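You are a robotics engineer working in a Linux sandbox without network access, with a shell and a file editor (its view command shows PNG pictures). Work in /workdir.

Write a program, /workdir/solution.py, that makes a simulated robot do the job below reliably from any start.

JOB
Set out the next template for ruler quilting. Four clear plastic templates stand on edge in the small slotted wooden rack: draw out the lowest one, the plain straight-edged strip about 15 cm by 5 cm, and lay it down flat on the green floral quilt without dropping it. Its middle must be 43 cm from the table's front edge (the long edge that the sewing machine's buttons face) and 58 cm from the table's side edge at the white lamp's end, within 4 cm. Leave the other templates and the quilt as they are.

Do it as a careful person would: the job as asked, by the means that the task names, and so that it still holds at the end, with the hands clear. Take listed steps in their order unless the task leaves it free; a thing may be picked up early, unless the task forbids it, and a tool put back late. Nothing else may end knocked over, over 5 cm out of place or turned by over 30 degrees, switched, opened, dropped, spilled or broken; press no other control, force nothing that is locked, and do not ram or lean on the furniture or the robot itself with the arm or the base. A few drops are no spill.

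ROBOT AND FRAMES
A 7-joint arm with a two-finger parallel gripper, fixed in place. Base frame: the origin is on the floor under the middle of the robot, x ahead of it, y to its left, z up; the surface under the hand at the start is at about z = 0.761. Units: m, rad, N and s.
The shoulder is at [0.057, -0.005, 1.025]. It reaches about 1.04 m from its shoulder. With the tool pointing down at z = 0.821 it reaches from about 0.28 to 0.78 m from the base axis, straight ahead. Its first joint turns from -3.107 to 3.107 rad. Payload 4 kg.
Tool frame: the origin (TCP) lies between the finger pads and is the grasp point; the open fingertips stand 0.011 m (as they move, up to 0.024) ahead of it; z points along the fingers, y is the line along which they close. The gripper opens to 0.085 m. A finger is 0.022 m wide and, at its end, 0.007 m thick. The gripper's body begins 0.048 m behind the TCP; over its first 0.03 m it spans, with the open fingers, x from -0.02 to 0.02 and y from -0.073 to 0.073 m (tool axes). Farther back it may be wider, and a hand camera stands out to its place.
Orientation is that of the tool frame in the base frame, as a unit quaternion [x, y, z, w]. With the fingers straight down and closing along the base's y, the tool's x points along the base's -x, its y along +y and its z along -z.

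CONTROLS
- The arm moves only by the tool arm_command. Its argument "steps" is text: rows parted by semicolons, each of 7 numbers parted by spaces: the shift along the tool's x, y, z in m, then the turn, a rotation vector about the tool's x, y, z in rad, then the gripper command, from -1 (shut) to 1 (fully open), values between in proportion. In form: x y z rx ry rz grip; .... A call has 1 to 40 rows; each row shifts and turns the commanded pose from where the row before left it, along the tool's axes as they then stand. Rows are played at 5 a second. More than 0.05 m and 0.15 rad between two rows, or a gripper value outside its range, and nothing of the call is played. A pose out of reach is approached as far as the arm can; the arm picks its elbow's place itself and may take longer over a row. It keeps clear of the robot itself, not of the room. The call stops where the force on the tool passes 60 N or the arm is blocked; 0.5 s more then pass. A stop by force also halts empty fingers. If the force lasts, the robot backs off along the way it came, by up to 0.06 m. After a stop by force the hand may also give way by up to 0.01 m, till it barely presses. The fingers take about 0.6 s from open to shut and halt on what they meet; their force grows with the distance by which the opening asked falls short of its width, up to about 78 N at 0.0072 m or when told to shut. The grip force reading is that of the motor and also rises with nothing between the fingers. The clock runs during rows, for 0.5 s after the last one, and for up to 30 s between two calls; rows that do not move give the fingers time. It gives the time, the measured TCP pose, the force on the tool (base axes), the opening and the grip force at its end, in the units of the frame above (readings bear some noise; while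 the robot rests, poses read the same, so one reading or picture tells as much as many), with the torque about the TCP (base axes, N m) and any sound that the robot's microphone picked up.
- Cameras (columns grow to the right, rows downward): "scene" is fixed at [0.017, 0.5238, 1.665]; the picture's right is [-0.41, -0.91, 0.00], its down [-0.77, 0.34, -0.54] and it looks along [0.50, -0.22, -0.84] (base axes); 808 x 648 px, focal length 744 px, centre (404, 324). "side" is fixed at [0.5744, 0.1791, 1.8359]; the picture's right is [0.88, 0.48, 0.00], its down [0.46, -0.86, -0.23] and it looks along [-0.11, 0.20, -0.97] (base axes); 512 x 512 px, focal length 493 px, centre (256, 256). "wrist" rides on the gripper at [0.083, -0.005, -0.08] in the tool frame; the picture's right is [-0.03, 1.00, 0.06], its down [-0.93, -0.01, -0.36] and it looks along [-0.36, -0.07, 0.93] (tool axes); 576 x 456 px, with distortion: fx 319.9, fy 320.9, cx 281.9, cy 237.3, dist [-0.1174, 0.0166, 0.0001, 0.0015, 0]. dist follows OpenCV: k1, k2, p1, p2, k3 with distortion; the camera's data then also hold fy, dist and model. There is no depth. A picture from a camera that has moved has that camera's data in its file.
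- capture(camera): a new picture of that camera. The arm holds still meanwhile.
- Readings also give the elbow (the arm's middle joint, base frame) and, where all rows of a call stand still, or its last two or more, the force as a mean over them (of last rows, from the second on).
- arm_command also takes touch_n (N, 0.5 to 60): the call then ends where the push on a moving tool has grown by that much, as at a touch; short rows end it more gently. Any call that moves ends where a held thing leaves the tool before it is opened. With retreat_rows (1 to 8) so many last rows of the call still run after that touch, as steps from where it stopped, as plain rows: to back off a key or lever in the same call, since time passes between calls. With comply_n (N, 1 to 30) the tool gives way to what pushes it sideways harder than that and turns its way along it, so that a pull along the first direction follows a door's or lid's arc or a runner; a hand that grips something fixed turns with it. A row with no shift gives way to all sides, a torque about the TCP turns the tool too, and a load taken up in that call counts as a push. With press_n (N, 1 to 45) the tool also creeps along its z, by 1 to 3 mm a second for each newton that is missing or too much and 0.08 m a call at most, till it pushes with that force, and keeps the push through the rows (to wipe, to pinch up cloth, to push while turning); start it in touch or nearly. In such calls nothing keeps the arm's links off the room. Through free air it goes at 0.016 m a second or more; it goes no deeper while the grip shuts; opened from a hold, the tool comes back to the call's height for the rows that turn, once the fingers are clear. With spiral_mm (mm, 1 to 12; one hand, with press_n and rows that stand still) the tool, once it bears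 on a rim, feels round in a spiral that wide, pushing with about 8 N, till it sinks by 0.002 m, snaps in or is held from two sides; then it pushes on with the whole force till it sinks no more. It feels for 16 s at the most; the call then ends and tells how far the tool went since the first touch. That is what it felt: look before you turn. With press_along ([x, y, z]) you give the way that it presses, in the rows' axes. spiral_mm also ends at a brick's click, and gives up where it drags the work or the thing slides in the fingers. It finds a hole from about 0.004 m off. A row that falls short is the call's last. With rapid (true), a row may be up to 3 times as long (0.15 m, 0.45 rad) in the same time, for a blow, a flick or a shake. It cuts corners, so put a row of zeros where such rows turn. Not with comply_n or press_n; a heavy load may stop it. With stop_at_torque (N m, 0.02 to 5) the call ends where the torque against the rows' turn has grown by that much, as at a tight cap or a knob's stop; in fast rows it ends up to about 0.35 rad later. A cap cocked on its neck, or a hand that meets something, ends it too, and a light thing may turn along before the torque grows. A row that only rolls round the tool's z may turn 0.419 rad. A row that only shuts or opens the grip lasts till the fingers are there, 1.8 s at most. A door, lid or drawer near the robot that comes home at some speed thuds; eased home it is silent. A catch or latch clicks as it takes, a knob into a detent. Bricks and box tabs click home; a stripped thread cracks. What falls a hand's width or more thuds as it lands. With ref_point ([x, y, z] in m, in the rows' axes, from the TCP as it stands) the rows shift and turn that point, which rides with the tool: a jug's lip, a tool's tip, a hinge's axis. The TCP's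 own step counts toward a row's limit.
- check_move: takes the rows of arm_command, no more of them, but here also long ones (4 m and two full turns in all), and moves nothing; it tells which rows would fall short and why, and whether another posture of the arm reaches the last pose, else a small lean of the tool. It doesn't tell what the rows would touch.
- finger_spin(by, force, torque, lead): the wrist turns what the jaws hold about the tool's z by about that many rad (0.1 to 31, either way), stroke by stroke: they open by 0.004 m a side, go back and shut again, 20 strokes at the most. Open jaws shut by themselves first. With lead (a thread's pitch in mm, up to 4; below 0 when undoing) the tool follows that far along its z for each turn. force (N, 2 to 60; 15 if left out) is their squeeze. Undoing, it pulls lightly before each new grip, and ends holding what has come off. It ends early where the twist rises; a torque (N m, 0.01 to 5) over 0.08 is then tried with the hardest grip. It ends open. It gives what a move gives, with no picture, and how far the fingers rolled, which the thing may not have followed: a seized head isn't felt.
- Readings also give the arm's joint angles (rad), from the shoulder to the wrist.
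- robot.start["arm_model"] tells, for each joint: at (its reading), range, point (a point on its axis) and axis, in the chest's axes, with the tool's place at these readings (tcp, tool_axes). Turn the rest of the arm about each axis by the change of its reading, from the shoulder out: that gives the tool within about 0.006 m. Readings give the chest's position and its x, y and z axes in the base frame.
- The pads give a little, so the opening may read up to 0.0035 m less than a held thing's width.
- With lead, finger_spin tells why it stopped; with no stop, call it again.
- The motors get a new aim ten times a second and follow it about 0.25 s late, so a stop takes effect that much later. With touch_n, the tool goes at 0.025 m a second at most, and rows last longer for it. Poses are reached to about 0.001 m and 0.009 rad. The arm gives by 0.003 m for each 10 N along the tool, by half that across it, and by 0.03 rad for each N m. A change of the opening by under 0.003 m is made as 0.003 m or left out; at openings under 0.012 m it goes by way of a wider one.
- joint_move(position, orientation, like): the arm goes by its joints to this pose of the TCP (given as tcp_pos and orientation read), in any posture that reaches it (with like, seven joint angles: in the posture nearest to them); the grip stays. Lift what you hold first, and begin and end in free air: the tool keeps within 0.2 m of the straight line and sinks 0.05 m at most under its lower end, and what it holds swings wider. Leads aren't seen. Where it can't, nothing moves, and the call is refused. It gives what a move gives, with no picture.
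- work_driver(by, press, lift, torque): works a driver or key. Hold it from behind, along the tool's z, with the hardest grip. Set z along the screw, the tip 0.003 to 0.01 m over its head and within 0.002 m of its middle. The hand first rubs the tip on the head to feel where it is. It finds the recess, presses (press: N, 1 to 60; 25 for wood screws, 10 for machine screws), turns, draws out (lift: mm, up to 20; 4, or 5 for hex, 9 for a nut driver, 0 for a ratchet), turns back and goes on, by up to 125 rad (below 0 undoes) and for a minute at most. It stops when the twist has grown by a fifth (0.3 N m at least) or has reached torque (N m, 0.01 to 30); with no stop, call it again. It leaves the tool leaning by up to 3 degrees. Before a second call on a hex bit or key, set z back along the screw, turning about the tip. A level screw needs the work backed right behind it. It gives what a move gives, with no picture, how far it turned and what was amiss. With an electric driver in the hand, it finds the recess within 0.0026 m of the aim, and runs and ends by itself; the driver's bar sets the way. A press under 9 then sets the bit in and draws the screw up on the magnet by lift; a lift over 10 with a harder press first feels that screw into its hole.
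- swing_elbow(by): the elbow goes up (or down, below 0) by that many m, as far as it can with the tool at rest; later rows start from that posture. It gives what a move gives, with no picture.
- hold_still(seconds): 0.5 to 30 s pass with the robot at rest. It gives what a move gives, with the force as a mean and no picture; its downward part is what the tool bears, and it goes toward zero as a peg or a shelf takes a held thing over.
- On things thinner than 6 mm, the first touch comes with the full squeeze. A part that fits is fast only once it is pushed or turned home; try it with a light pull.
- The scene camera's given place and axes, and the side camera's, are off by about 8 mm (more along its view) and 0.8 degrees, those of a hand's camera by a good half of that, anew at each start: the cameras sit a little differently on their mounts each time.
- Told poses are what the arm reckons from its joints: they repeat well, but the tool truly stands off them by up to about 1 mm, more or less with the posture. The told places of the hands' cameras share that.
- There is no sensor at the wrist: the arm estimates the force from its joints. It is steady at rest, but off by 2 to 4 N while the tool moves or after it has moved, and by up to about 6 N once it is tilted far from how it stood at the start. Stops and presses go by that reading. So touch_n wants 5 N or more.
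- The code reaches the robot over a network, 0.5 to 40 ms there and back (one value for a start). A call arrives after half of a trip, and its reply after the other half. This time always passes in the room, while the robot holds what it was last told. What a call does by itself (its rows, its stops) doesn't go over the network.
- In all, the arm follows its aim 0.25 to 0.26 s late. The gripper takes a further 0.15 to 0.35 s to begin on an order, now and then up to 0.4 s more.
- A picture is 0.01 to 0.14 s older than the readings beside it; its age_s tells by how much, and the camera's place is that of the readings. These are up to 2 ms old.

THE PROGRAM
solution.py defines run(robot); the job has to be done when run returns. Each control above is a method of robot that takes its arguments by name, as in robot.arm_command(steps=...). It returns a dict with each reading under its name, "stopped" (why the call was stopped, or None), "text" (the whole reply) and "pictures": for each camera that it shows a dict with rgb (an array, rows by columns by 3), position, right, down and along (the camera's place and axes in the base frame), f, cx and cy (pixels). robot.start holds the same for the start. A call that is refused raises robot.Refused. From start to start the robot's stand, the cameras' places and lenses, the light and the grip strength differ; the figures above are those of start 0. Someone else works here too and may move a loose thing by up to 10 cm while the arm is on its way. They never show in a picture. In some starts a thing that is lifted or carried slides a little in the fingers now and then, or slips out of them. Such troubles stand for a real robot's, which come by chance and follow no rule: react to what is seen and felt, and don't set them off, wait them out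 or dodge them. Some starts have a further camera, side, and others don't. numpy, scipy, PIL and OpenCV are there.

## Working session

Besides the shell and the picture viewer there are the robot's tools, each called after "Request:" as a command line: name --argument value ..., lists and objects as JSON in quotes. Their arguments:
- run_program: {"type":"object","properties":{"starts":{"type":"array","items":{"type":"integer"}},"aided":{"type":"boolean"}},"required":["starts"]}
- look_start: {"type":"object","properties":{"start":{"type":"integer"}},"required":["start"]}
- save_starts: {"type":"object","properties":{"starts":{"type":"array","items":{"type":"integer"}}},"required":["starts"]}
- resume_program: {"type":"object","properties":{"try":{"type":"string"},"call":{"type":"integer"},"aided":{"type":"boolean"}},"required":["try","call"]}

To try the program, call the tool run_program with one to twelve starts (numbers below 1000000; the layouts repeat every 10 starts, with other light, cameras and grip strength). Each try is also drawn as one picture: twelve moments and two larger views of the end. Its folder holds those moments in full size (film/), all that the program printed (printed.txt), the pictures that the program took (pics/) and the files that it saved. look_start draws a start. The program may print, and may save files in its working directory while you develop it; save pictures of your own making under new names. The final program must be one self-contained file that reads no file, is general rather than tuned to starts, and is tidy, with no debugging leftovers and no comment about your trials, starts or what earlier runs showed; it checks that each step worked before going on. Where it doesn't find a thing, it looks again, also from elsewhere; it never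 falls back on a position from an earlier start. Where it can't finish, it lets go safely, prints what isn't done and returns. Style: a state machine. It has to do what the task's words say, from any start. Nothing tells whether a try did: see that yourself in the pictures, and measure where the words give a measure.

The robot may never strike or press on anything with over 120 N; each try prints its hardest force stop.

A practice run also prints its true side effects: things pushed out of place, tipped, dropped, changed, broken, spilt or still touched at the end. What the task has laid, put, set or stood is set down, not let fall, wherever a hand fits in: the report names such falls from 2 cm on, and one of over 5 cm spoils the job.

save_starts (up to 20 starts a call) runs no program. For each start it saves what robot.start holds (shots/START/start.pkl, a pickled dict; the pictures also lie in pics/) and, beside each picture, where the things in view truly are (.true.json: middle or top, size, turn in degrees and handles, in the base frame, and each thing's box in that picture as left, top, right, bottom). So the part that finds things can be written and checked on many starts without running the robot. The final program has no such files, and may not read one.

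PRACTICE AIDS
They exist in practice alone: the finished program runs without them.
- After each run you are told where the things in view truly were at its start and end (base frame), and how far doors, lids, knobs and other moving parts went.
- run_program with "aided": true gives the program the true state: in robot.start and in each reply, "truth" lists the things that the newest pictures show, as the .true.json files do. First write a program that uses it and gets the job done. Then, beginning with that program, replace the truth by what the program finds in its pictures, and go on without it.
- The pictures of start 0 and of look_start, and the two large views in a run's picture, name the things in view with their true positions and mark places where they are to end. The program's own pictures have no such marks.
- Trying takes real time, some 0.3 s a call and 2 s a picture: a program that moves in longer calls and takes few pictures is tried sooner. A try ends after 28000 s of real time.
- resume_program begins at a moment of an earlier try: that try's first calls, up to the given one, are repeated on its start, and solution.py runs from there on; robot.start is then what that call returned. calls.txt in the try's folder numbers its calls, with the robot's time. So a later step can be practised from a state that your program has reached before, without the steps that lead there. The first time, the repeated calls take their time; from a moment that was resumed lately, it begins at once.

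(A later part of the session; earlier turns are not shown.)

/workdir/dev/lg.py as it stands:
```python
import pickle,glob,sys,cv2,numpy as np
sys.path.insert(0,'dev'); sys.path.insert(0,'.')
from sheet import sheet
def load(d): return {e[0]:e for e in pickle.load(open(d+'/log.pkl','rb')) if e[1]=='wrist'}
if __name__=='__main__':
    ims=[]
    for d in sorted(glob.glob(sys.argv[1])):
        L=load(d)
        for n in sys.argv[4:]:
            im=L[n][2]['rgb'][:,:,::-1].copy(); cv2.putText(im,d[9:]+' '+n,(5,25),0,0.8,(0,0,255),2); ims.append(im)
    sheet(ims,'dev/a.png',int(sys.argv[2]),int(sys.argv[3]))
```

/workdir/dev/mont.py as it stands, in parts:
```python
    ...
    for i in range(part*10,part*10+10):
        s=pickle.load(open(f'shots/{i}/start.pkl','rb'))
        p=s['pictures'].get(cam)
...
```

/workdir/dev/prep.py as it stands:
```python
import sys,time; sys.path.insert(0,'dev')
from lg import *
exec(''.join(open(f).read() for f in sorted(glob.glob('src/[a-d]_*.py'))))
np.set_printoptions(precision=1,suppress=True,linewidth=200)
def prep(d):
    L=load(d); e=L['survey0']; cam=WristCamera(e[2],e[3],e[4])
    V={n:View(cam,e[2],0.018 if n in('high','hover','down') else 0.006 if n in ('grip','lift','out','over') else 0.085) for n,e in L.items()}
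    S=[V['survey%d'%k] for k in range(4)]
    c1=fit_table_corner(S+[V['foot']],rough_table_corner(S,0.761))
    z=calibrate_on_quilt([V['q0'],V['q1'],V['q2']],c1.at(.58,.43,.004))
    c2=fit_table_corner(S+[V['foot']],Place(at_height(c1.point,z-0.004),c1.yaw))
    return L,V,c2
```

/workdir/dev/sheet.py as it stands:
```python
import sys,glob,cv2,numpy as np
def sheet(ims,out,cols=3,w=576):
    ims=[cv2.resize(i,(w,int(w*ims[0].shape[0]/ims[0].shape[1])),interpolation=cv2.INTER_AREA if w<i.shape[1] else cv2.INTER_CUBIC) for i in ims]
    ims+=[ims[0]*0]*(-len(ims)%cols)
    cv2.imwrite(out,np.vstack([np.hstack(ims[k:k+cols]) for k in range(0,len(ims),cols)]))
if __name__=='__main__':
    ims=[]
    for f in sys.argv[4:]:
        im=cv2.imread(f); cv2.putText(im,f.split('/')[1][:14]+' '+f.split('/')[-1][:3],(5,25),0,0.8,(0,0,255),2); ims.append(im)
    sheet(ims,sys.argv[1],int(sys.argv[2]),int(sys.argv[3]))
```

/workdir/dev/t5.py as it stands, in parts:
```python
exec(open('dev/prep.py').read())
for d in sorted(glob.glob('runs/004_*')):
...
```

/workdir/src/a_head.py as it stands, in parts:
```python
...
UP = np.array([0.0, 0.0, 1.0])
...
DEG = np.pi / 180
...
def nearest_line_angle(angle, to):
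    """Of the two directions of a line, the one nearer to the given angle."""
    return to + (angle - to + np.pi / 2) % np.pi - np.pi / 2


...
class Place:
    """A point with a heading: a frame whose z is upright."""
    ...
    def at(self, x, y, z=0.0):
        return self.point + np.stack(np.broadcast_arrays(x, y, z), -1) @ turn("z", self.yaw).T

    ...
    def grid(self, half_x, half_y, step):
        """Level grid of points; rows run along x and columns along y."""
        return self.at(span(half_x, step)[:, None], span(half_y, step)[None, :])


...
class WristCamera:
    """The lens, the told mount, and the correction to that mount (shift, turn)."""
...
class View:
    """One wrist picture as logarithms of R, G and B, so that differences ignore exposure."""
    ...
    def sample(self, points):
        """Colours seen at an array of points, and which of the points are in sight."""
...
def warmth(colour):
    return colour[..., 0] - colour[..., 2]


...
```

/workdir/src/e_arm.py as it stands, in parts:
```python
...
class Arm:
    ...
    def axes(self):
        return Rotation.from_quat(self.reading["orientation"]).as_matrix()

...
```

Request:
run_program --starts '[20,21,22,23,24,25]'

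```text
start 20: the program ran to its end; ended at 104 s after 70 calls; force stops 0; side effects: none; picture: runs/005_start20/film.png
truly, at the start (base frame, m): straight template middle [0.292, 0.483, 0.794], turned -174.0 degrees; floral quilt middle [0.926, 0.461, 0.763], its own corners [[0.637, 0.182, 0.764], [1.205, 0.173, 0.764], [1.215, 0.74, 0.764], [0.647, 0.75, 0.764]], 100% lying open; arc template middle [0.288, 0.523, 0.806], turned 6.0 degrees; seam creaser middle [0.437, 0.446, 0.763], turned 117.0 degrees; wave template middle [0.284, 0.563, 0.813], turned 6.0 degrees; square ruler middle [0.349, 0.21, 0.762], turned 21.0 degrees; template rack middle [0.286, 0.543, 0.774], turned 6.0 degrees; circle template middle [0.28, 0.602, 0.824], turned 6.0 degrees; fabric marker middle [0.526, 0.212, 0.766], turned 14.0 degrees; marker cap middle [0.54, 0.158, 0.765], turned 14.0 degrees
truly, at the end (base frame, m): straight template middle [0.767, 0.277, 0.768], turned 155.0 degrees; floral quilt middle [0.926, 0.461, 0.763], its own corners [[0.637, 0.182, 0.764], [1.205, 0.173, 0.764], [1.215, 0.74, 0.764], [0.647, 0.75, 0.764]], 100% lying open; fabric marker middle [0.526, 0.212, 0.766], turned 14.0 degrees; marker cap middle [0.54, 0.158, 0.765], turned 14.0 degrees; tension dial middle [0.98, 0.43, 0.949], turned to 0.0 degrees (shut -40.0, open 40.0); start-stop button middle [0.974, 0.436, 0.881], slid to -0.0 (shut 0.0, open 0.003); presser foot lever middle [0.916, 0.514, 0.881], turned to -0.0 degrees (shut 0.0, open 50.0); thread take-up middle [1.004, 0.433, 0.942], slid to -0.0 (shut -0.002, open 0.036); seam creaser middle [0.437, 0.446, 0.763], turned 117.0 degrees; needle bar middle [0.967, 0.474, 0.824], slid to -0.0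 (shut -0.001, open 0.033); square ruler middle [0.349, 0.21, 0.762], turned 21.0 degrees; ruler foot middle [0.966, 0.488, 0.819], slid to -0.0 (shut 0.0, open 0.011); curl template middle [0.97, 0.49, 0.768], turned 130.0 degrees; needle button middle [1.069, 0.443, 0.961], slid to -0.0 (shut 0.0, open 0.003)
truly, parts that move: tension dial turns from -40 (shut) to 40 (open) degrees: 0 at the start, 0 to 0 on the way, 0 at the end; start-stop button slides from 0 (shut) to 3 (open) mm: -0 at the start, -0 to -0 on the way, -0 at the end; presser foot lever turns from 0 (shut) to 50 (open) degrees: -0 at the start, -0 to -0 on the way, -0 at the end; thread take-up slides from -2 (shut) to 36 (open) mm: -0 at the start, -0 to -0 on the way, -0 at the end; needle bar slides from -1 (shut) to 33 (open) mm: -0 at the start, -0 to -0 on the way, -0 at the end; ruler foot slides from 0 (shut) to 11 (open) mm: -0 at the start, -0 to -0 on the way, -0 at the end; needle button slides from 0 (shut) to 3 (open) mm: -0 at the start, -0 to -0 on the way, -0 at the end; daylight lamp button slides from 0 (shut) to 3 (open) mm: -0 at the start, -0 to -0 on the way, -0 at the end
Done: the template lies flat on the quilt, 42.4 cm from the front edge and 58.1 cm from the side edge.

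start 21: the program ran to its end; ended at 107 s after 69 calls; force stops 0; side effects: none; picture: runs/005_start21/film.png
truly, at the start (base frame, m): straight template middle [0.409, 0.343, 0.799], turned 174.0 degrees; floral quilt middle [1.024, 0.19, 0.768], its own corners [[0.683, -0.023, 0.769], [1.237, -0.15, 0.769], [1.364, 0.403, 0.769], [0.811, 0.53, 0.769]], 100% lying open; square ruler middle [0.428, 0.003, 0.767], turned -39.0 degrees; marker cap middle [0.583, -0.027, 0.77], turned 2.0 degrees; fabric marker middle [0.581, 0.029, 0.771], turned 2.0 degrees
truly, at the end (base frame, m): straight template middle [0.83, 0.048, 0.773], turned 138.0 degrees; floral quilt middle [1.024, 0.19, 0.768], its own corners [[0.683, -0.023, 0.769], [1.237, -0.15, 0.769], [1.364, 0.403, 0.769], [0.811, 0.53, 0.769]], 100% lying open; fabric marker middle [0.581, 0.029, 0.771], turned 2.0 degrees; marker cap middle [0.583, -0.027, 0.77], turned 2.0 degrees; seam creaser middle [0.635, 0.295, 0.768], turned 41.0 degrees; tension dial middle [1.07, 0.148, 0.954], turned to 0.0 degrees (shut -40.0, open 40.0); start-stop button middle [1.066, 0.155, 0.886], slid to -0.0 (shut 0.0, open 0.003); presser foot lever middle [1.025, 0.243, 0.886], turned to -0.0 degrees (shut 0.0, open 50.0); square ruler middle [0.428, 0.003, 0.767], turned -39.0 degrees; needle bar middle [1.067, 0.193, 0.829], slid to -0.0 (shut -0.001, open 0.033); ruler foot middle [1.068, 0.208, 0.824], slid to -0.0 (shut 0.0, open 0.011); curl template middle [1.073, 0.209, 0.773], turned 118.0 degrees
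truly, parts that move: tension dial turns from -40 (shut) to 40 (open) degrees: 0 at the start, 0 to 0 on the way, 0 at the end; start-stop button slides from 0 (shut) to 3 (open) mm: -0 at the start, -0 to -0 on the way, -0 at the end; presser foot lever turns from 0 (shut) to 50 (open) degrees: -0 at the start, -0 to -0 on the way, -0 at the end; needle bar slides from -1 (shut) to 33 (open) mm: -0 at the start, -0 to -0 on the way, -0 at the end; ruler foot slides from 0 (shut) to 11 (open) mm: -0 at the start, -0 to -0 on the way, -0 at the end; daylight lamp button slides from 0 (shut) to 3 (open) mm: -0 at the start, -0 to -0 on the way, -0 at the end
Done: the template lies flat on the quilt, 42.8 cm from the front edge and 58.2 cm from the side edge.

start 22: the program ran to its end; ended at 89 s after 73 calls; force stops 0; side effects: straight template lies mostly off the cloth; picture: runs/005_start22/film.png
truly, at the start (base frame, m): straight template middle [0.377, 0.357, 0.797], turned 178.0 degrees; floral quilt middle [1.001, 0.245, 0.766], its own corners [[0.675, 0.01, 0.767], [1.236, -0.08, 0.767], [1.326, 0.48, 0.767], [0.766, 0.571, 0.767]], 100% lying open; marker cap middle [0.575, 0.0, 0.768], turned 6.0 degrees; square ruler middle [0.417, 0.029, 0.765], turned 59.0 degrees; fabric marker middle [0.569, 0.055, 0.769], turned 6.0 degrees
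truly, at the end (base frame, m): straight template middle [0.377, 0.357, 0.797], turned 178.0 degrees; floral quilt middle [1.001, 0.245, 0.766], its own corners [[0.675, 0.01, 0.767], [1.236, -0.08, 0.767], [1.326, 0.48, 0.767], [0.766, 0.571, 0.767]], 100% lying open; arc template middle [0.378, 0.397, 0.809], turned -2.0 degrees; wave template middle [0.38, 0.437, 0.816], turned -2.0 degrees; circle template middle [0.381, 0.477, 0.827], turned -2.0 degrees; template rack middle [0.379, 0.417, 0.777], turned -2.0 degrees; seam creaser middle [0.601, 0.265, 0.766], turned 91.0 degrees; square ruler middle [0.417, 0.029, 0.765], turned 59.0 degrees; fabric marker middle [0.569, 0.055, 0.769], turned 6.0 degrees; marker cap middle [0.575, 0.0, 0.768], turned 6.0 degrees
truly, parts that move: start-stop button slides from 0 (shut) to 3 (open) mm: -0 at the start, -0 to -0 on the way, -0 at the end; tension dial turns from -40 (shut) to 40 (open) degrees: 0 at the start, 0 to 0 on the way, 0 at the end; presser foot lever turns from 0 (shut) to 50 (open) degrees: -0 at the start, -0 to -0 on the way, -0 at the end; needle bar slides from -1 (shut) to 33 (open) mm: -0 at the start, -0 to -0 on the way, -0 at the end; ruler foot slides from 0 (shut) to 11 (open) mm: -0 at the start, -0 to -0 on the way, -0 at the end; thread take-up slides from -2 (shut) to 36 (open) mm: -0 at the start, -0 to -0 on the way, -0 at the end
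Not done: the template is not set out. Could not find the straight template in the rack: 4 attempts failed.

start 23: the program ran to its end; ended at 96 s after 69 calls; force stops 0; side effects: none; picture: runs/005_start23/film.png
truly, at the start (base frame, m): straight template middle [0.347, 0.44, 0.794], turned -177.0 degrees; floral quilt middle [0.979, 0.389, 0.764], its own corners [[0.677, 0.124, 0.765], [1.244, 0.087, 0.765], [1.28, 0.654, 0.765], [0.713, 0.691, 0.765]], 100% lying open; arc template middle [0.344, 0.48, 0.807], turned 3.0 degrees; wave template middle [0.342, 0.52, 0.813], turned 3.0 degrees; circle template middle [0.34, 0.56, 0.824], turned 3.0 degrees; template rack middle [0.343, 0.5, 0.774], turned 3.0 degrees
truly, at the end (base frame, m): straight template middle [0.808, 0.21, 0.768], turned 151.0 degrees; floral quilt middle [0.979, 0.389, 0.764], its own corners [[0.677, 0.124, 0.765], [1.244, 0.087, 0.765], [1.28, 0.654, 0.765], [0.713, 0.691, 0.765]], 100% lying open; fabric marker middle [0.567, 0.159, 0.766], turned 11.0 degrees; marker cap middle [0.579, 0.104, 0.766], turned 11.0 degrees; seam creaser middle [0.567, 0.396, 0.764], turned 27.0 degrees; tension dial middle [1.031, 0.355, 0.949], turned to 0.0 degrees (shut -40.0, open 40.0); start-stop button middle [1.025, 0.362, 0.881], slid to -0.0 (shut 0.0, open 0.003); presser foot lever middle [0.971, 0.442, 0.882], turned to -0.0 degrees (shut 0.0, open 50.0); square ruler middle [0.404, 0.14, 0.763], turned 3.0 degrees; thread take-up middle [1.055, 0.357, 0.942], slid to -0.0 (shut -0.002, open 0.036); needle bar middle [1.02, 0.399, 0.825], slid to -0.0 (shut -0.001, open 0.033); ruler foot middle [1.02, 0.414, 0.82], slid to -0.0 (shut 0.0, open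 0.011); curl template middle [1.024, 0.415, 0.768], turned 127.0 degrees
truly, parts that move: tension dial turns from -40 (shut) to 40 (open) degrees: 0 at the start, 0 to 0 on the way, 0 at the end; start-stop button slides from 0 (shut) to 3 (open) mm: -0 at the start, -0 to -0 on the way, -0 at the end; presser foot lever turns from 0 (shut) to 50 (open) degrees: -0 at the start, -0 to -0 on the way, -0 at the end; thread take-up slides from -2 (shut) to 36 (open) mm: -0 at the start, -0 to -0 on the way, -0 at the end; ruler foot slides from 0 (shut) to 11 (open) mm: -0 at the start, -0 to -0 on the way, -0 at the end; needle bar slides from -1 (shut) to 33 (open) mm: -0 at the start, -0 to -0 on the way, -0 at the end
Done: the template lies flat on the quilt, 42.2 cm from the front edge and 57.8 cm from the side edge.

start 24: the program ran to its end; ended at 114 s after 69 calls; force stops 0; side effects: none; picture: runs/005_start24/film.png
truly, at the start (base frame, m): straight template middle [0.341, 0.384, 0.785], turned -179.0 degrees; floral quilt middle [0.97, 0.307, 0.755], its own corners [[0.658, 0.054, 0.756], [1.223, -0.005, 0.756], [1.282, 0.56, 0.756], [0.717, 0.619, 0.756]], 100% lying open; square ruler middle [0.351, 0.02, 0.754], turned 3.0 degrees; marker cap middle [0.559, 0.039, 0.757], turned 9.0 degrees; fabric marker middle [0.549, 0.093, 0.757], turned 9.0 degrees
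truly, at the end (base frame, m): straight template middle [0.792, 0.142, 0.759], turned 145.0 degrees; floral quilt middle [0.97, 0.307, 0.755], its own corners [[0.658, 0.054, 0.756], [1.223, -0.005, 0.756], [1.282, 0.56, 0.756], [0.717, 0.619, 0.756]], 100% lying open; fabric marker middle [0.549, 0.093, 0.757], turned 9.0 degrees; marker cap middle [0.559, 0.039, 0.757], turned 9.0 degrees; tension dial middle [1.021, 0.27, 0.94], turned to 0.0 degrees (shut -40.0, open 40.0); seam creaser middle [0.499, 0.322, 0.755], turned -97.0 degrees; start-stop button middle [1.016, 0.278, 0.872], slid to -0.0 (shut 0.0, open 0.003); presser foot lever middle [0.965, 0.36, 0.872], turned to -0.0 degrees (shut 0.0, open 50.0); needle bar middle [1.012, 0.316, 0.816], slid to -0.0 (shut -0.001, open 0.033); ruler foot middle [1.012, 0.33, 0.811], slid to -0.0 (shut 0.0, open 0.011); curl template middle [1.016, 0.331, 0.759], turned 125.0 degrees; square ruler middle [0.351, 0.02, 0.754], turned 3.0 degrees
truly, parts that move: tension dial turns from -40 (shut) to 40 (open) degrees: 0 at the start, 0 to 0 on the way, 0 at the end; start-stop button slides from 0 (shut) to 3 (open) mm: -0 at the start, -0 to -0 on the way, -0 at the end; presser foot lever turns from 0 (shut) to 50 (open) degrees: -0 at the start, -0 to -0 on the way, -0 at the end; needle bar slides from -1 (shut) to 33 (open) mm: -0 at the start, -0 to -0 on the way, -0 at the end; ruler foot slides from 0 (shut) to 11 (open) mm: -0 at the start, -0 to -0 on the way, -0 at the end; daylight lamp button slides from 0 (shut) to 3 (open) mm: -0 at the start, -0 to -0 on the way, -0 at the end
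Done: the template lies flat on the quilt, 42.6 cm from the front edge and 58.2 cm from the side edge.

start 25: the program ran to its end; ended at 94 s after 69 calls; force stops 0; side effects: none; picture: runs/005_start25/film.png
truly, at the start (base frame, m): straight template middle [0.373, 0.319, 0.788], turned 173.0 degrees; floral quilt middle [0.986, 0.16, 0.758], its own corners [[0.643, -0.049, 0.759], [1.196, -0.183, 0.759], [1.329, 0.369, 0.759], [0.777, 0.503, 0.759]], 100% lying open; square ruler middle [0.37, 0.025, 0.757], turned 29.0 degrees; fabric marker middle [0.541, 0.004, 0.76], turned 1.0 degrees; marker cap middle [0.543, -0.052, 0.76], turned 1.0 degrees; arc template middle [0.377, 0.359, 0.801], turned -7.0 degrees; seam creaser middle [0.585, 0.284, 0.758], turned 87.0 degrees; wave template middle [0.382, 0.399, 0.807], turned -7.0 degrees; template rack middle [0.38, 0.379, 0.768], turned -7.0 degrees; circle template middle [0.386, 0.438, 0.818], turned -7.0 degrees
truly, at the end (base frame, m): straight template middle [0.787, 0.018, 0.762], turned 136.0 degrees; floral quilt middle [0.986, 0.16, 0.758], its own corners [[0.643, -0.049, 0.759], [1.196, -0.183, 0.759], [1.329, 0.369, 0.759], [0.777, 0.503, 0.759]], 100% lying open; fabric marker middle [0.541, 0.004, 0.76], turned 1.0 degrees; marker cap middle [0.543, -0.052, 0.76], turned 1.0 degrees; tension dial middle [1.032, 0.117, 0.943], turned to 0.0 degrees (shut -40.0, open 40.0); start-stop button middle [1.028, 0.125, 0.875], slid to -0.0 (shut 0.0, open 0.003); presser foot lever middle [0.988, 0.213, 0.875], turned to -0.0 degrees (shut 0.0, open 50.0); seam creaser middle [0.585, 0.284, 0.758], turned 87.0 degrees; thread take-up middle [1.056, 0.115,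 0.936], slid to -0.0 (shut -0.002, open 0.036); needle bar middle [1.029, 0.163, 0.819], slid to -0.0 (shut -0.001, open 0.033); square ruler middle [0.37, 0.025, 0.757], turned 29.0 degrees; ruler foot middle [1.031, 0.177, 0.814], slid to -0.0 (shut 0.0, open 0.011); curl template middle [1.035, 0.178, 0.762], turned 117.0 degrees
truly, parts that move: tension dial turns from -40 (shut) to 40 (open) degrees: 0 at the start, 0 to 0 on the way, 0 at the end; start-stop button slides from 0 (shut) to 3 (open) mm: -0 at the start, -0 to -0 on the way, -0 at the end; presser foot lever turns from 0 (shut) to 50 (open) degrees: -0 at the start, -0 to -0 on the way, -0 at the end; thread take-up slides from -2 (shut) to 36 (open) mm: -0 at the start, -0 to -0 on the way, -0 at the end; ruler foot slides from 0 (shut) to 11 (open) mm: -0 at the start, -0 to -0 on the way, -0 at the end; needle bar slides from -1 (shut) to 33 (open) mm: -0 at the start, -0 to -0 on the way, -0 at the end; daylight lamp button slides from 0 (shut) to 3 (open) mm: -0 at the start, -0 to -0 on the way, -0 at the end
Done: the template lies flat on the quilt, 42.8 cm from the front edge and 58.0 cm from the side edge.
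```

```bash
cd /workdir; grep -v MV runs/005_start22/trace.txt | cut -c1-100; cat runs/005_start20/trace.txt | grep -v FN | cut -c1-140 | sed 's/  */ /g'; python3 dev/sheet.py dev/a.png 3 576 $(ls runs/005_start22/pics/*wrist.png | sed -n 14,16p)
```

```text
STATE find_table 0 0.0
  FN rough_table_corner (array([ 0.2209, -0.3222,  0.761 ]), -2.0)
  FN fit_table_corner (array([ 0.2221, -0.322 ,  0.761 ]), -2.3)
STATE measure_quilt 0 33.8
  FN calibrate_on_quilt 0.7681348722920867
  FN fit_table_corner (array([ 0.2193, -0.3174,  0.7641]), -2.2)
STATE find_rack 0 45.4
  FN find_rack (array([0.3757, 0.4141, 0.7901]), -2.2)
STATE find_strip 0 54.0
  FN find_rack (array([0.3788, 0.416 , 0.7901]), -2.2)
  FN find_lowest_template None
STATE find_strip 1 64.4
  FN find_rack (array([0.3788, 0.416 , 0.7901]), -2.2)
  FN find_lowest_template None
STATE find_strip 2 72.8
  FN find_rack (array([0.3788, 0.416 , 0.7901]), -2.2)
  FN find_lowest_template None
STATE find_strip 3 81.0
  FN find_rack (array([0.3788, 0.416 , 0.7901]), -2.2)
  FN find_lowest_template None
END {'FIND_STRIP': 5} [0.8155 0.0898 0.7681]
STATE find_table 0 0.0
 MV 4.5 [0.256 0.301 1.095] err 0.0007 0.003 True [1.1, -1.2, -2.1] 0.0852 [0.3, 0.5, -1.2, 1.4, 0.3, 1.7, 2.6]
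 MV 7.6 [0.367 0.146 1.095] err 0.0015 0.006 True [0.2, -0.3, -1.4] 0.0852 [-0.3, 0.4, -1.1, 1.5, 0.3, 1.7, 2.8]
 MV 10.8 [ 0.393 -0.044 1.095] err 0.0009 0.008 True [0.3, -0.9, -1.6] 0.0852 [-0.8, 0.3, -0.9, 1.5, 0.2, 1.7, 2.9]
 MV 14.1 [ 0.327 -0.223 1.095] err 0.0007 0.002 True [1.0, 0.3, -0.8] 0.0852 [-1.2, 0.3, -0.7, 1.4, 0.2, 1.7, 3.0]
 MV 17.2 [ 0.422 -0.146 1.022] err 0.0006 0.003 True [0.3, 0.4, -2.0] 0.0852 [-1.1, 0.3, -0.8, 1.7, 0.1, 1.2, 2.9]
 MV 20.4 [ 0.619 -0.119 1.038] err 0.0007 0.004 True [-1.0, 0.4, -1.7] 0.0852 [-0.7, 0.6, -0.7, 1.2, 0.3, 1.2, 2.8]
STATE measure_quilt 0 21.4
 MV 25.1 [0.685 0.22 0.919] err 0.0013 0.004 True [-1.5, 1.4, -1.4] 0.0852 [-0.3, 0.9, -0.8, 1.4, -0.1, 0.6, 2.1]
 MV 28.9 [0.646 0.282 0.951] err 0.0007 0.006 True [-1.0, -0.4, -1.9] 0.0852 [0.2, 0.8, -0.5, 1.2, 0.4, 1.0, 2.1]
 MV 32.4 [0.684 0.243 0.946] err 0.0007 0.007 True [-1.5, -0.3, -0.9] 0.0852 [0.1, 0.9, -0.7, 0.8, 0.5, 1.4, 3.0]
STATE find_rack 0 33.4
 MV 35.8 [0.573 0.282 0.989] err 0.0006 0.007 True [0.3, 0.2, 0.0] 0.0852 [0.3, 0.9, -0.7, 0.9, 0.5, 1.6, 2.9]
 MV 38.4 [0.453 0.313 0.985] err 0.0005 0.006 True [1.2, -2.0, -1.1] 0.0852 [0.3, 0.7, -0.8, 1.2, 0.4, 1.5, 2.8]
 MV 40.9 [0.33 0.346 0.982] err 0.0008 0.005 True [1.5, -1.7, -1.2] 0.0852 [0.4, 0.6, -0.8, 1.4, 0.4, 1.4, 2.7]
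STATE find_strip 0 41.9
 MV 44.1 [0.302 0.525 0.958] err 0.0016 0.009 True [-0.8, -1.4, -1.1] 0.0852 [0.8, 0.9, -0.6, 0.9, 0.3, 1.6, 2.0]
 MV 46.5 [0.265 0.576 0.932] err 0.0008 0.004 True [1.3, -1.7, 0.6] 0.0852 [1.2, 1.2, -0.5, 0.3, 0.4, 1.9, 1.9]
 MV 49.9 [0.281 0.467 0.924] err 0.0010 0.004 True [-1.8, -0.4, -0.8] 0.0852 [0.2, 0.7, -1.0, 1.8, 0.3, 0.7, 2.1]
STATE pinch 0 51.0
 MV 52.8 [0.289 0.482 0.922] err 0.0004 0.006 True [0.7, -1.6, -1.4] 0.0175 [0.8, 0.7, -0.7, 1.4, 0.5, 1.2, 1.8]
 MV 58.8 [0.289 0.483 0.857] err 0.0004 0.000 True [1.3, 0.3, 0.4] 0.0175 [0.8, 0.8, -0.7, 1.4, 0.5, 1.1, 1.7]
 MV 62.7 [0.289 0.483 0.822] err 0.0004 0.000 True [-0.9, -0.9, 0.7] 0.0175 [0.8, 0.9, -0.6, 1.5, 0.6, 1.0, 1.7]
 MV 76.2 [0.29 0.483 0.823] err 0.0012 0.000 True [0.1, -0.6, -1.3] 0.006 [0.8, 0.9, -0.6, 1.5, 0.6, 1.0, 1.7]
STATE draw 0 77.2
 MV 79.6 [0.289 0.482 0.855] err 0.0006 0.000 True [-1.5, -1.5, -3.9] 0.006 [0.8, 0.8, -0.7, 1.4, 0.5, 1.1, 1.7]
 MV 82.0 [0.298 0.398 0.855] err 0.0003 0.000 True [0.2, -1.4, -2.1] 0.006 [0.6, 0.7, -0.7, 1.7, 0.5, 0.9, 1.7]
STATE lay 0 82.0
 MV 88.5 [0.758 0.263 0.835] err 0.0031 0.006 True [-2.3, 0.0, -1.8] 0.006 [-0.3, 1.3, -1.0, 1.2, 0.4, 0.6, 2.4]
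 MV 89.4 [0.758 0.263 0.835] err 0.0006 0.006 True [-1.4, -0.2, -2.0] 0.006 [-0.3, 1.3, -1.0, 1.2, 0.4, 0.6, 2.4]
 MV 93.3 [0.758 0.263 0.79 ] err 0.0134 0.000 False [-1.2, -1.0, 0.2] 0.006 [-0.3, 1.3, -1.0, 1.2, 0.5, 0.5, 2.4]
 MV 95.2 [0.758 0.263 0.804] err 0.0012 0.000 True [-1.4, -1.2, -1.9] 0.0268 [-0.3, 1.3, -1.0, 1.2, 0.5, 0.5, 2.4]
 MV 96.4 [0.754 0.258 0.799] err 0.0006 0.000 True [-1.7, 0.1, -0.1] 0.0268 [-0.3, 1.3, -1.0, 1.2, 0.5, 0.5, 2.4]
 MV 98.3 [0.744 0.236 0.799] err 0.0007 0.000 True [-2.2, -0.3, -1.6] 0.0268 [-0.4, 1.3, -1.0, 1.3, 0.5, 0.5, 2.5]
 MV 100.0 [0.721 0.185 0.855] err 0.0012 0.000 True [-2.5, 1.1, -1.9] 0.0268 [-0.5, 1.2, -1.1, 1.4, 0.4, 0.6, 2.5]
STATE check 0 100.0
 MV 103.1 [0.684 0.243 0.946] err 0.0014 0.005 True [-1.1, -0.3, -0.9] 0.0852 [0.1, 1.0, -0.9, 0.8, 0.8, 1.4, 2.9]
END {} [0.7664 0.2812 0.7648]
```

View /workdir/dev/a.png

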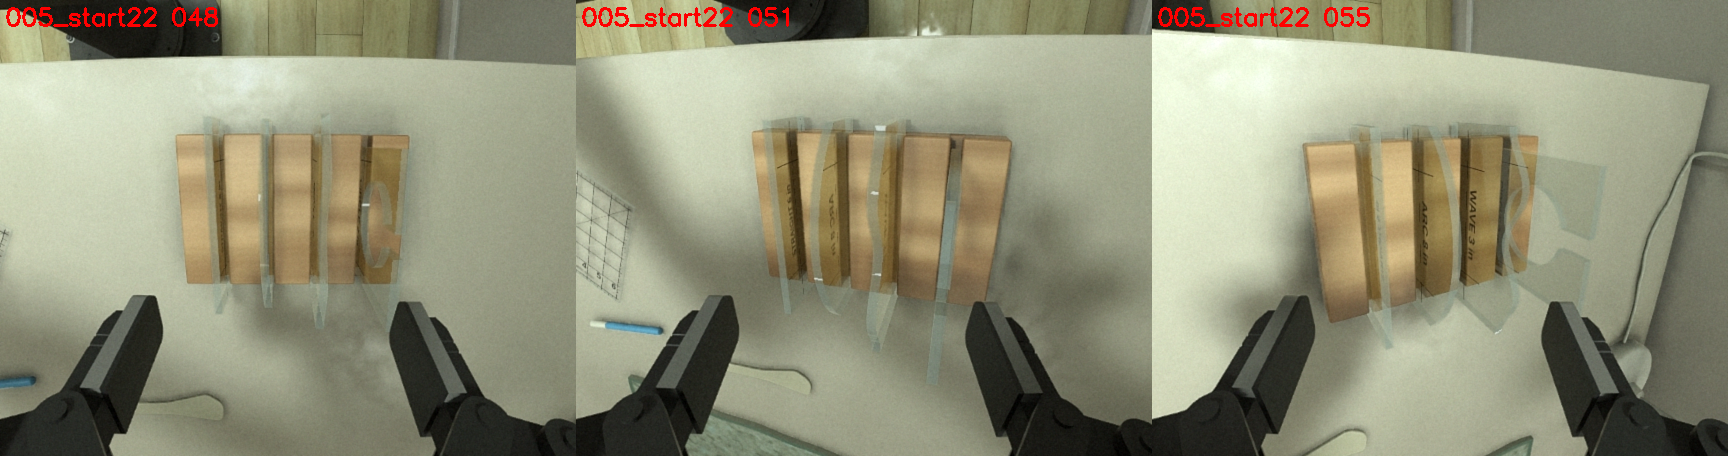

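Request:
save_starts --starts '[100,101,102,103,104,105,106,107,108,109,110,111,112,113,114,115,116,117,118,119]'

```text
shots/100: start.pkl, pics/000_scene.true.json, pics/000_wrist.true.json, pics/000_side.true.json
shots/101: start.pkl, pics/000_scene.true.json, pics/000_wrist.true.json, pics/000_side.true.json
shots/102: start.pkl, pics/000_scene.true.json, pics/000_wrist.true.json, pics/000_side.true.json
shots/103: start.pkl, pics/000_scene.true.json, pics/000_wrist.true.json, pics/000_side.true.json
shots/104: start.pkl, pics/000_scene.true.json, pics/000_wrist.true.json, pics/000_side.true.json
shots/105: start.pkl, pics/000_scene.true.json, pics/000_wrist.true.json, pics/000_side.true.json
shots/106: start.pkl, pics/000_scene.true.json, pics/000_wrist.true.json, pics/000_side.true.json
shots/107: start.pkl, pics/000_scene.true.json, pics/000_wrist.true.json, pics/000_side.true.json
shots/108: start.pkl, pics/000_scene.true.json, pics/000_wrist.true.json, pics/000_side.true.json
shots/109: start.pkl, pics/000_scene.true.json, pics/000_wrist.true.json, pics/000_side.true.json
shots/110: start.pkl, pics/000_scene.true.json, pics/000_wrist.true.json, pics/000_side.true.json
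shots/111: start.pkl, pics/000_scene.true.json, pics/000_wrist.true.json, pics/000_side.true.json
shots/112: start.pkl, pics/000_scene.true.json, pics/000_wrist.true.json, pics/000_side.true.json
shots/113: start.pkl, pics/000_scene.true.json, pics/000_wrist.true.json, pics/000_side.true.json
shots/114: start.pkl, pics/000_scene.true.json, pics/000_wrist.true.json, pics/000_side.true.json
shots/115: start.pkl, pics/000_scene.true.json, pics/000_wrist.true.json, pics/000_side.true.json
shots/116: start.pkl, pics/000_scene.true.json, pics/000_wrist.true.json, pics/000_side.true.json
shots/117: start.pkl, pics/000_scene.true.json, pics/000_wrist.true.json, pics/000_side.true.json
shots/118: start.pkl, pics/000_scene.true.json, pics/000_wrist.true.json, pics/000_side.true.json
shots/119: start.pkl, pics/000_scene.true.json, pics/000_wrist.true.json, pics/000_side.true.json
```

Request:
save_starts --starts '[120,121,122,123,124,125,126,127,128,129,130,131,132,133,134,135,136,137,138,139]'

```text
shots/120: start.pkl, pics/000_scene.true.json, pics/000_wrist.true.json, pics/000_side.true.json
shots/121: start.pkl, pics/000_scene.true.json, pics/000_wrist.true.json, pics/000_side.true.json
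shots/122: start.pkl, pics/000_scene.true.json, pics/000_wrist.true.json, pics/000_side.true.json
shots/123: start.pkl, pics/000_scene.true.json, pics/000_wrist.true.json, pics/000_side.true.json
shots/124: start.pkl, pics/000_scene.true.json, pics/000_wrist.true.json, pics/000_side.true.json
shots/125: start.pkl, pics/000_scene.true.json, pics/000_wrist.true.json, pics/000_side.true.json
shots/126: start.pkl, pics/000_scene.true.json, pics/000_wrist.true.json, pics/000_side.true.json
shots/127: start.pkl, pics/000_scene.true.json, pics/000_wrist.true.json, pics/000_side.true.json
shots/128: start.pkl, pics/000_scene.true.json, pics/000_wrist.true.json, pics/000_side.true.json
shots/129: start.pkl, pics/000_scene.true.json, pics/000_wrist.true.json, pics/000_side.true.json
shots/130: start.pkl, pics/000_scene.true.json, pics/000_wrist.true.json, pics/000_side.true.json
shots/131: start.pkl, pics/000_scene.true.json, pics/000_wrist.true.json, pics/000_side.true.json
shots/132: start.pkl, pics/000_scene.true.json, pics/000_wrist.true.json, pics/000_side.true.json
shots/133: start.pkl, pics/000_scene.true.json, pics/000_wrist.true.json, pics/000_side.true.json
shots/134: start.pkl, pics/000_scene.true.json, pics/000_wrist.true.json, pics/000_side.true.json
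shots/135: start.pkl, pics/000_scene.true.json, pics/000_wrist.true.json, pics/000_side.true.json
shots/136: start.pkl, pics/000_scene.true.json, pics/000_wrist.true.json, pics/000_side.true.json
shots/137: start.pkl, pics/000_scene.true.json, pics/000_wrist.true.json, pics/000_side.true.json
shots/138: start.pkl, pics/000_scene.true.json, pics/000_wrist.true.json, pics/000_side.true.json
shots/139: start.pkl, pics/000_scene.true.json, pics/000_wrist.true.json, pics/000_side.true.json
```

```bash
cd /workdir; cat > dev/t6.py <<'E'
exec(open('dev/prep.py').read())
import json
np.set_printoptions(precision=2)
ims=[]
TR={}
for i in list(range(20))+list(range(100,140)):
    for f in glob.glob(f'shots/{i}/pics/*.true.json'):
        for t in json.load(open(f))['things']:
            if t['name']=='straight template': TR[i]=t
    s=pickle.load(open(f'shots/{i}/start.pkl','rb')); p=s['pictures']['wrist']
    cam=WristCamera(p,np.array(s['tcp_pos']),Rotation.from_quat(s['orientation']).as_matrix()); v=View(cam,p,0.085)
    top=Place(np.array(TR[i]['centre'])+UP*.025,nearest_line_angle(TR[i]['yaw']*DEG,0))
    c,seen=v.sample(top.grid(.04,.03,.0005))
    if seen.mean()<0.9: continue
    c2,_=v.sample(Place(top.at(0,.05),top.yaw).grid(.09,.12,.001)); im=(np.exp(c2)-8)[...,::-1].clip(0,255).astype(np.uint8).copy(); cv2.putText(im,str(i),(2,15),0,.5,(0,0,255)); ims.append(im)
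    out=[]
    for k in (0,.5,.75,1):
        pr=(c[...,2]-k*c[...,0]).mean(0); con=(pr-np.maximum(np.roll(pr,12),np.roll(pr,-12)))[36:-36]; out.append(con.max())
    w=warmth(c2); print(i,np.array(out),'wood excess %.2f'%(np.percentile(w,75)-np.percentile(w,15)),end=' | ')
sheet(ims,'dev/a.png',8,220)
E
python3 dev/t6.py
```

```text
1 [0.75 0.61 0.54 0.48] wood excess 0.41 | 2 [0.57 0.48 0.43 0.38] wood excess 0.45 | 3 [0.18 0.23 0.25 0.28] wood excess 0.47 | 4 [0.07 0.15 0.18 0.22] wood excess 0.43 | 7 [0.59 0.51 0.44 0.4 ] wood excess 0.46 | 10 [0.59 0.47 0.41 0.35] wood excess 0.51 | 11 [0.26 0.23 0.22 0.2 ] wood excess 0.35 | 12 [0.21 0.23 0.24 0.25] wood excess 0.43 | 13 [0.67 0.54 0.47 0.4 ] wood excess 0.45 | 16 [0.38 0.31 0.29 0.26] wood excess 0.42 | 17 [0.38 0.4  0.42 0.44] wood excess 0.45 | 19 [0.17 0.2  0.21 0.23] wood excess 0.40 | 100 [0.58 0.51 0.48 0.45] wood excess 0.57 | 101 [0.25 0.28 0.3  0.32] wood excess 0.54 | 102 [0.41 0.34 0.31 0.28] wood excess 0.42 | 103 [0.2  0.19 0.19 0.19] wood excess 0.35 | 105 [0.49 0.45 0.43 0.41] wood excess 0.47 | 109 [0.71 0.59 0.53 0.47] wood excess 0.46 | 111 [0.79 0.73 0.69 0.66] wood excess 0.52 | 117 [0.51 0.46 0.42 0.38] wood excess 0.55 | 118 [0.69 0.56 0.5  0.44] wood excess 0.42 | 119 [0.49 0.51 0.51 0.51] wood excess 0.49 | 120 [0.19 0.21 0.22 0.24] wood excess 0.47 | 121 [0.61 0.54 0.5  0.38] wood excess 0.48 | 125 [0.28 0.27 0.27 0.27] wood excess 0.44 | 126 [0.5  0.53 0.52 0.51] wood excess 0.58 | 127 [0.34 0.38 0.4  0.41] wood excess 0.40 | 128 [0.47 0.48 0.52 0.54] wood excess 0.45 | 130 [0.65 0.49 0.38 0.28] wood excess 0.41 | 132 [0.64 0.59 0.56 0.52] wood excess 0.45 | 134 [0.59 0.5  0.45 0.42] wood excess 0.56 | 137 [0.55 0.49 0.45 0.4 ] wood excess 0.48 | 
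```

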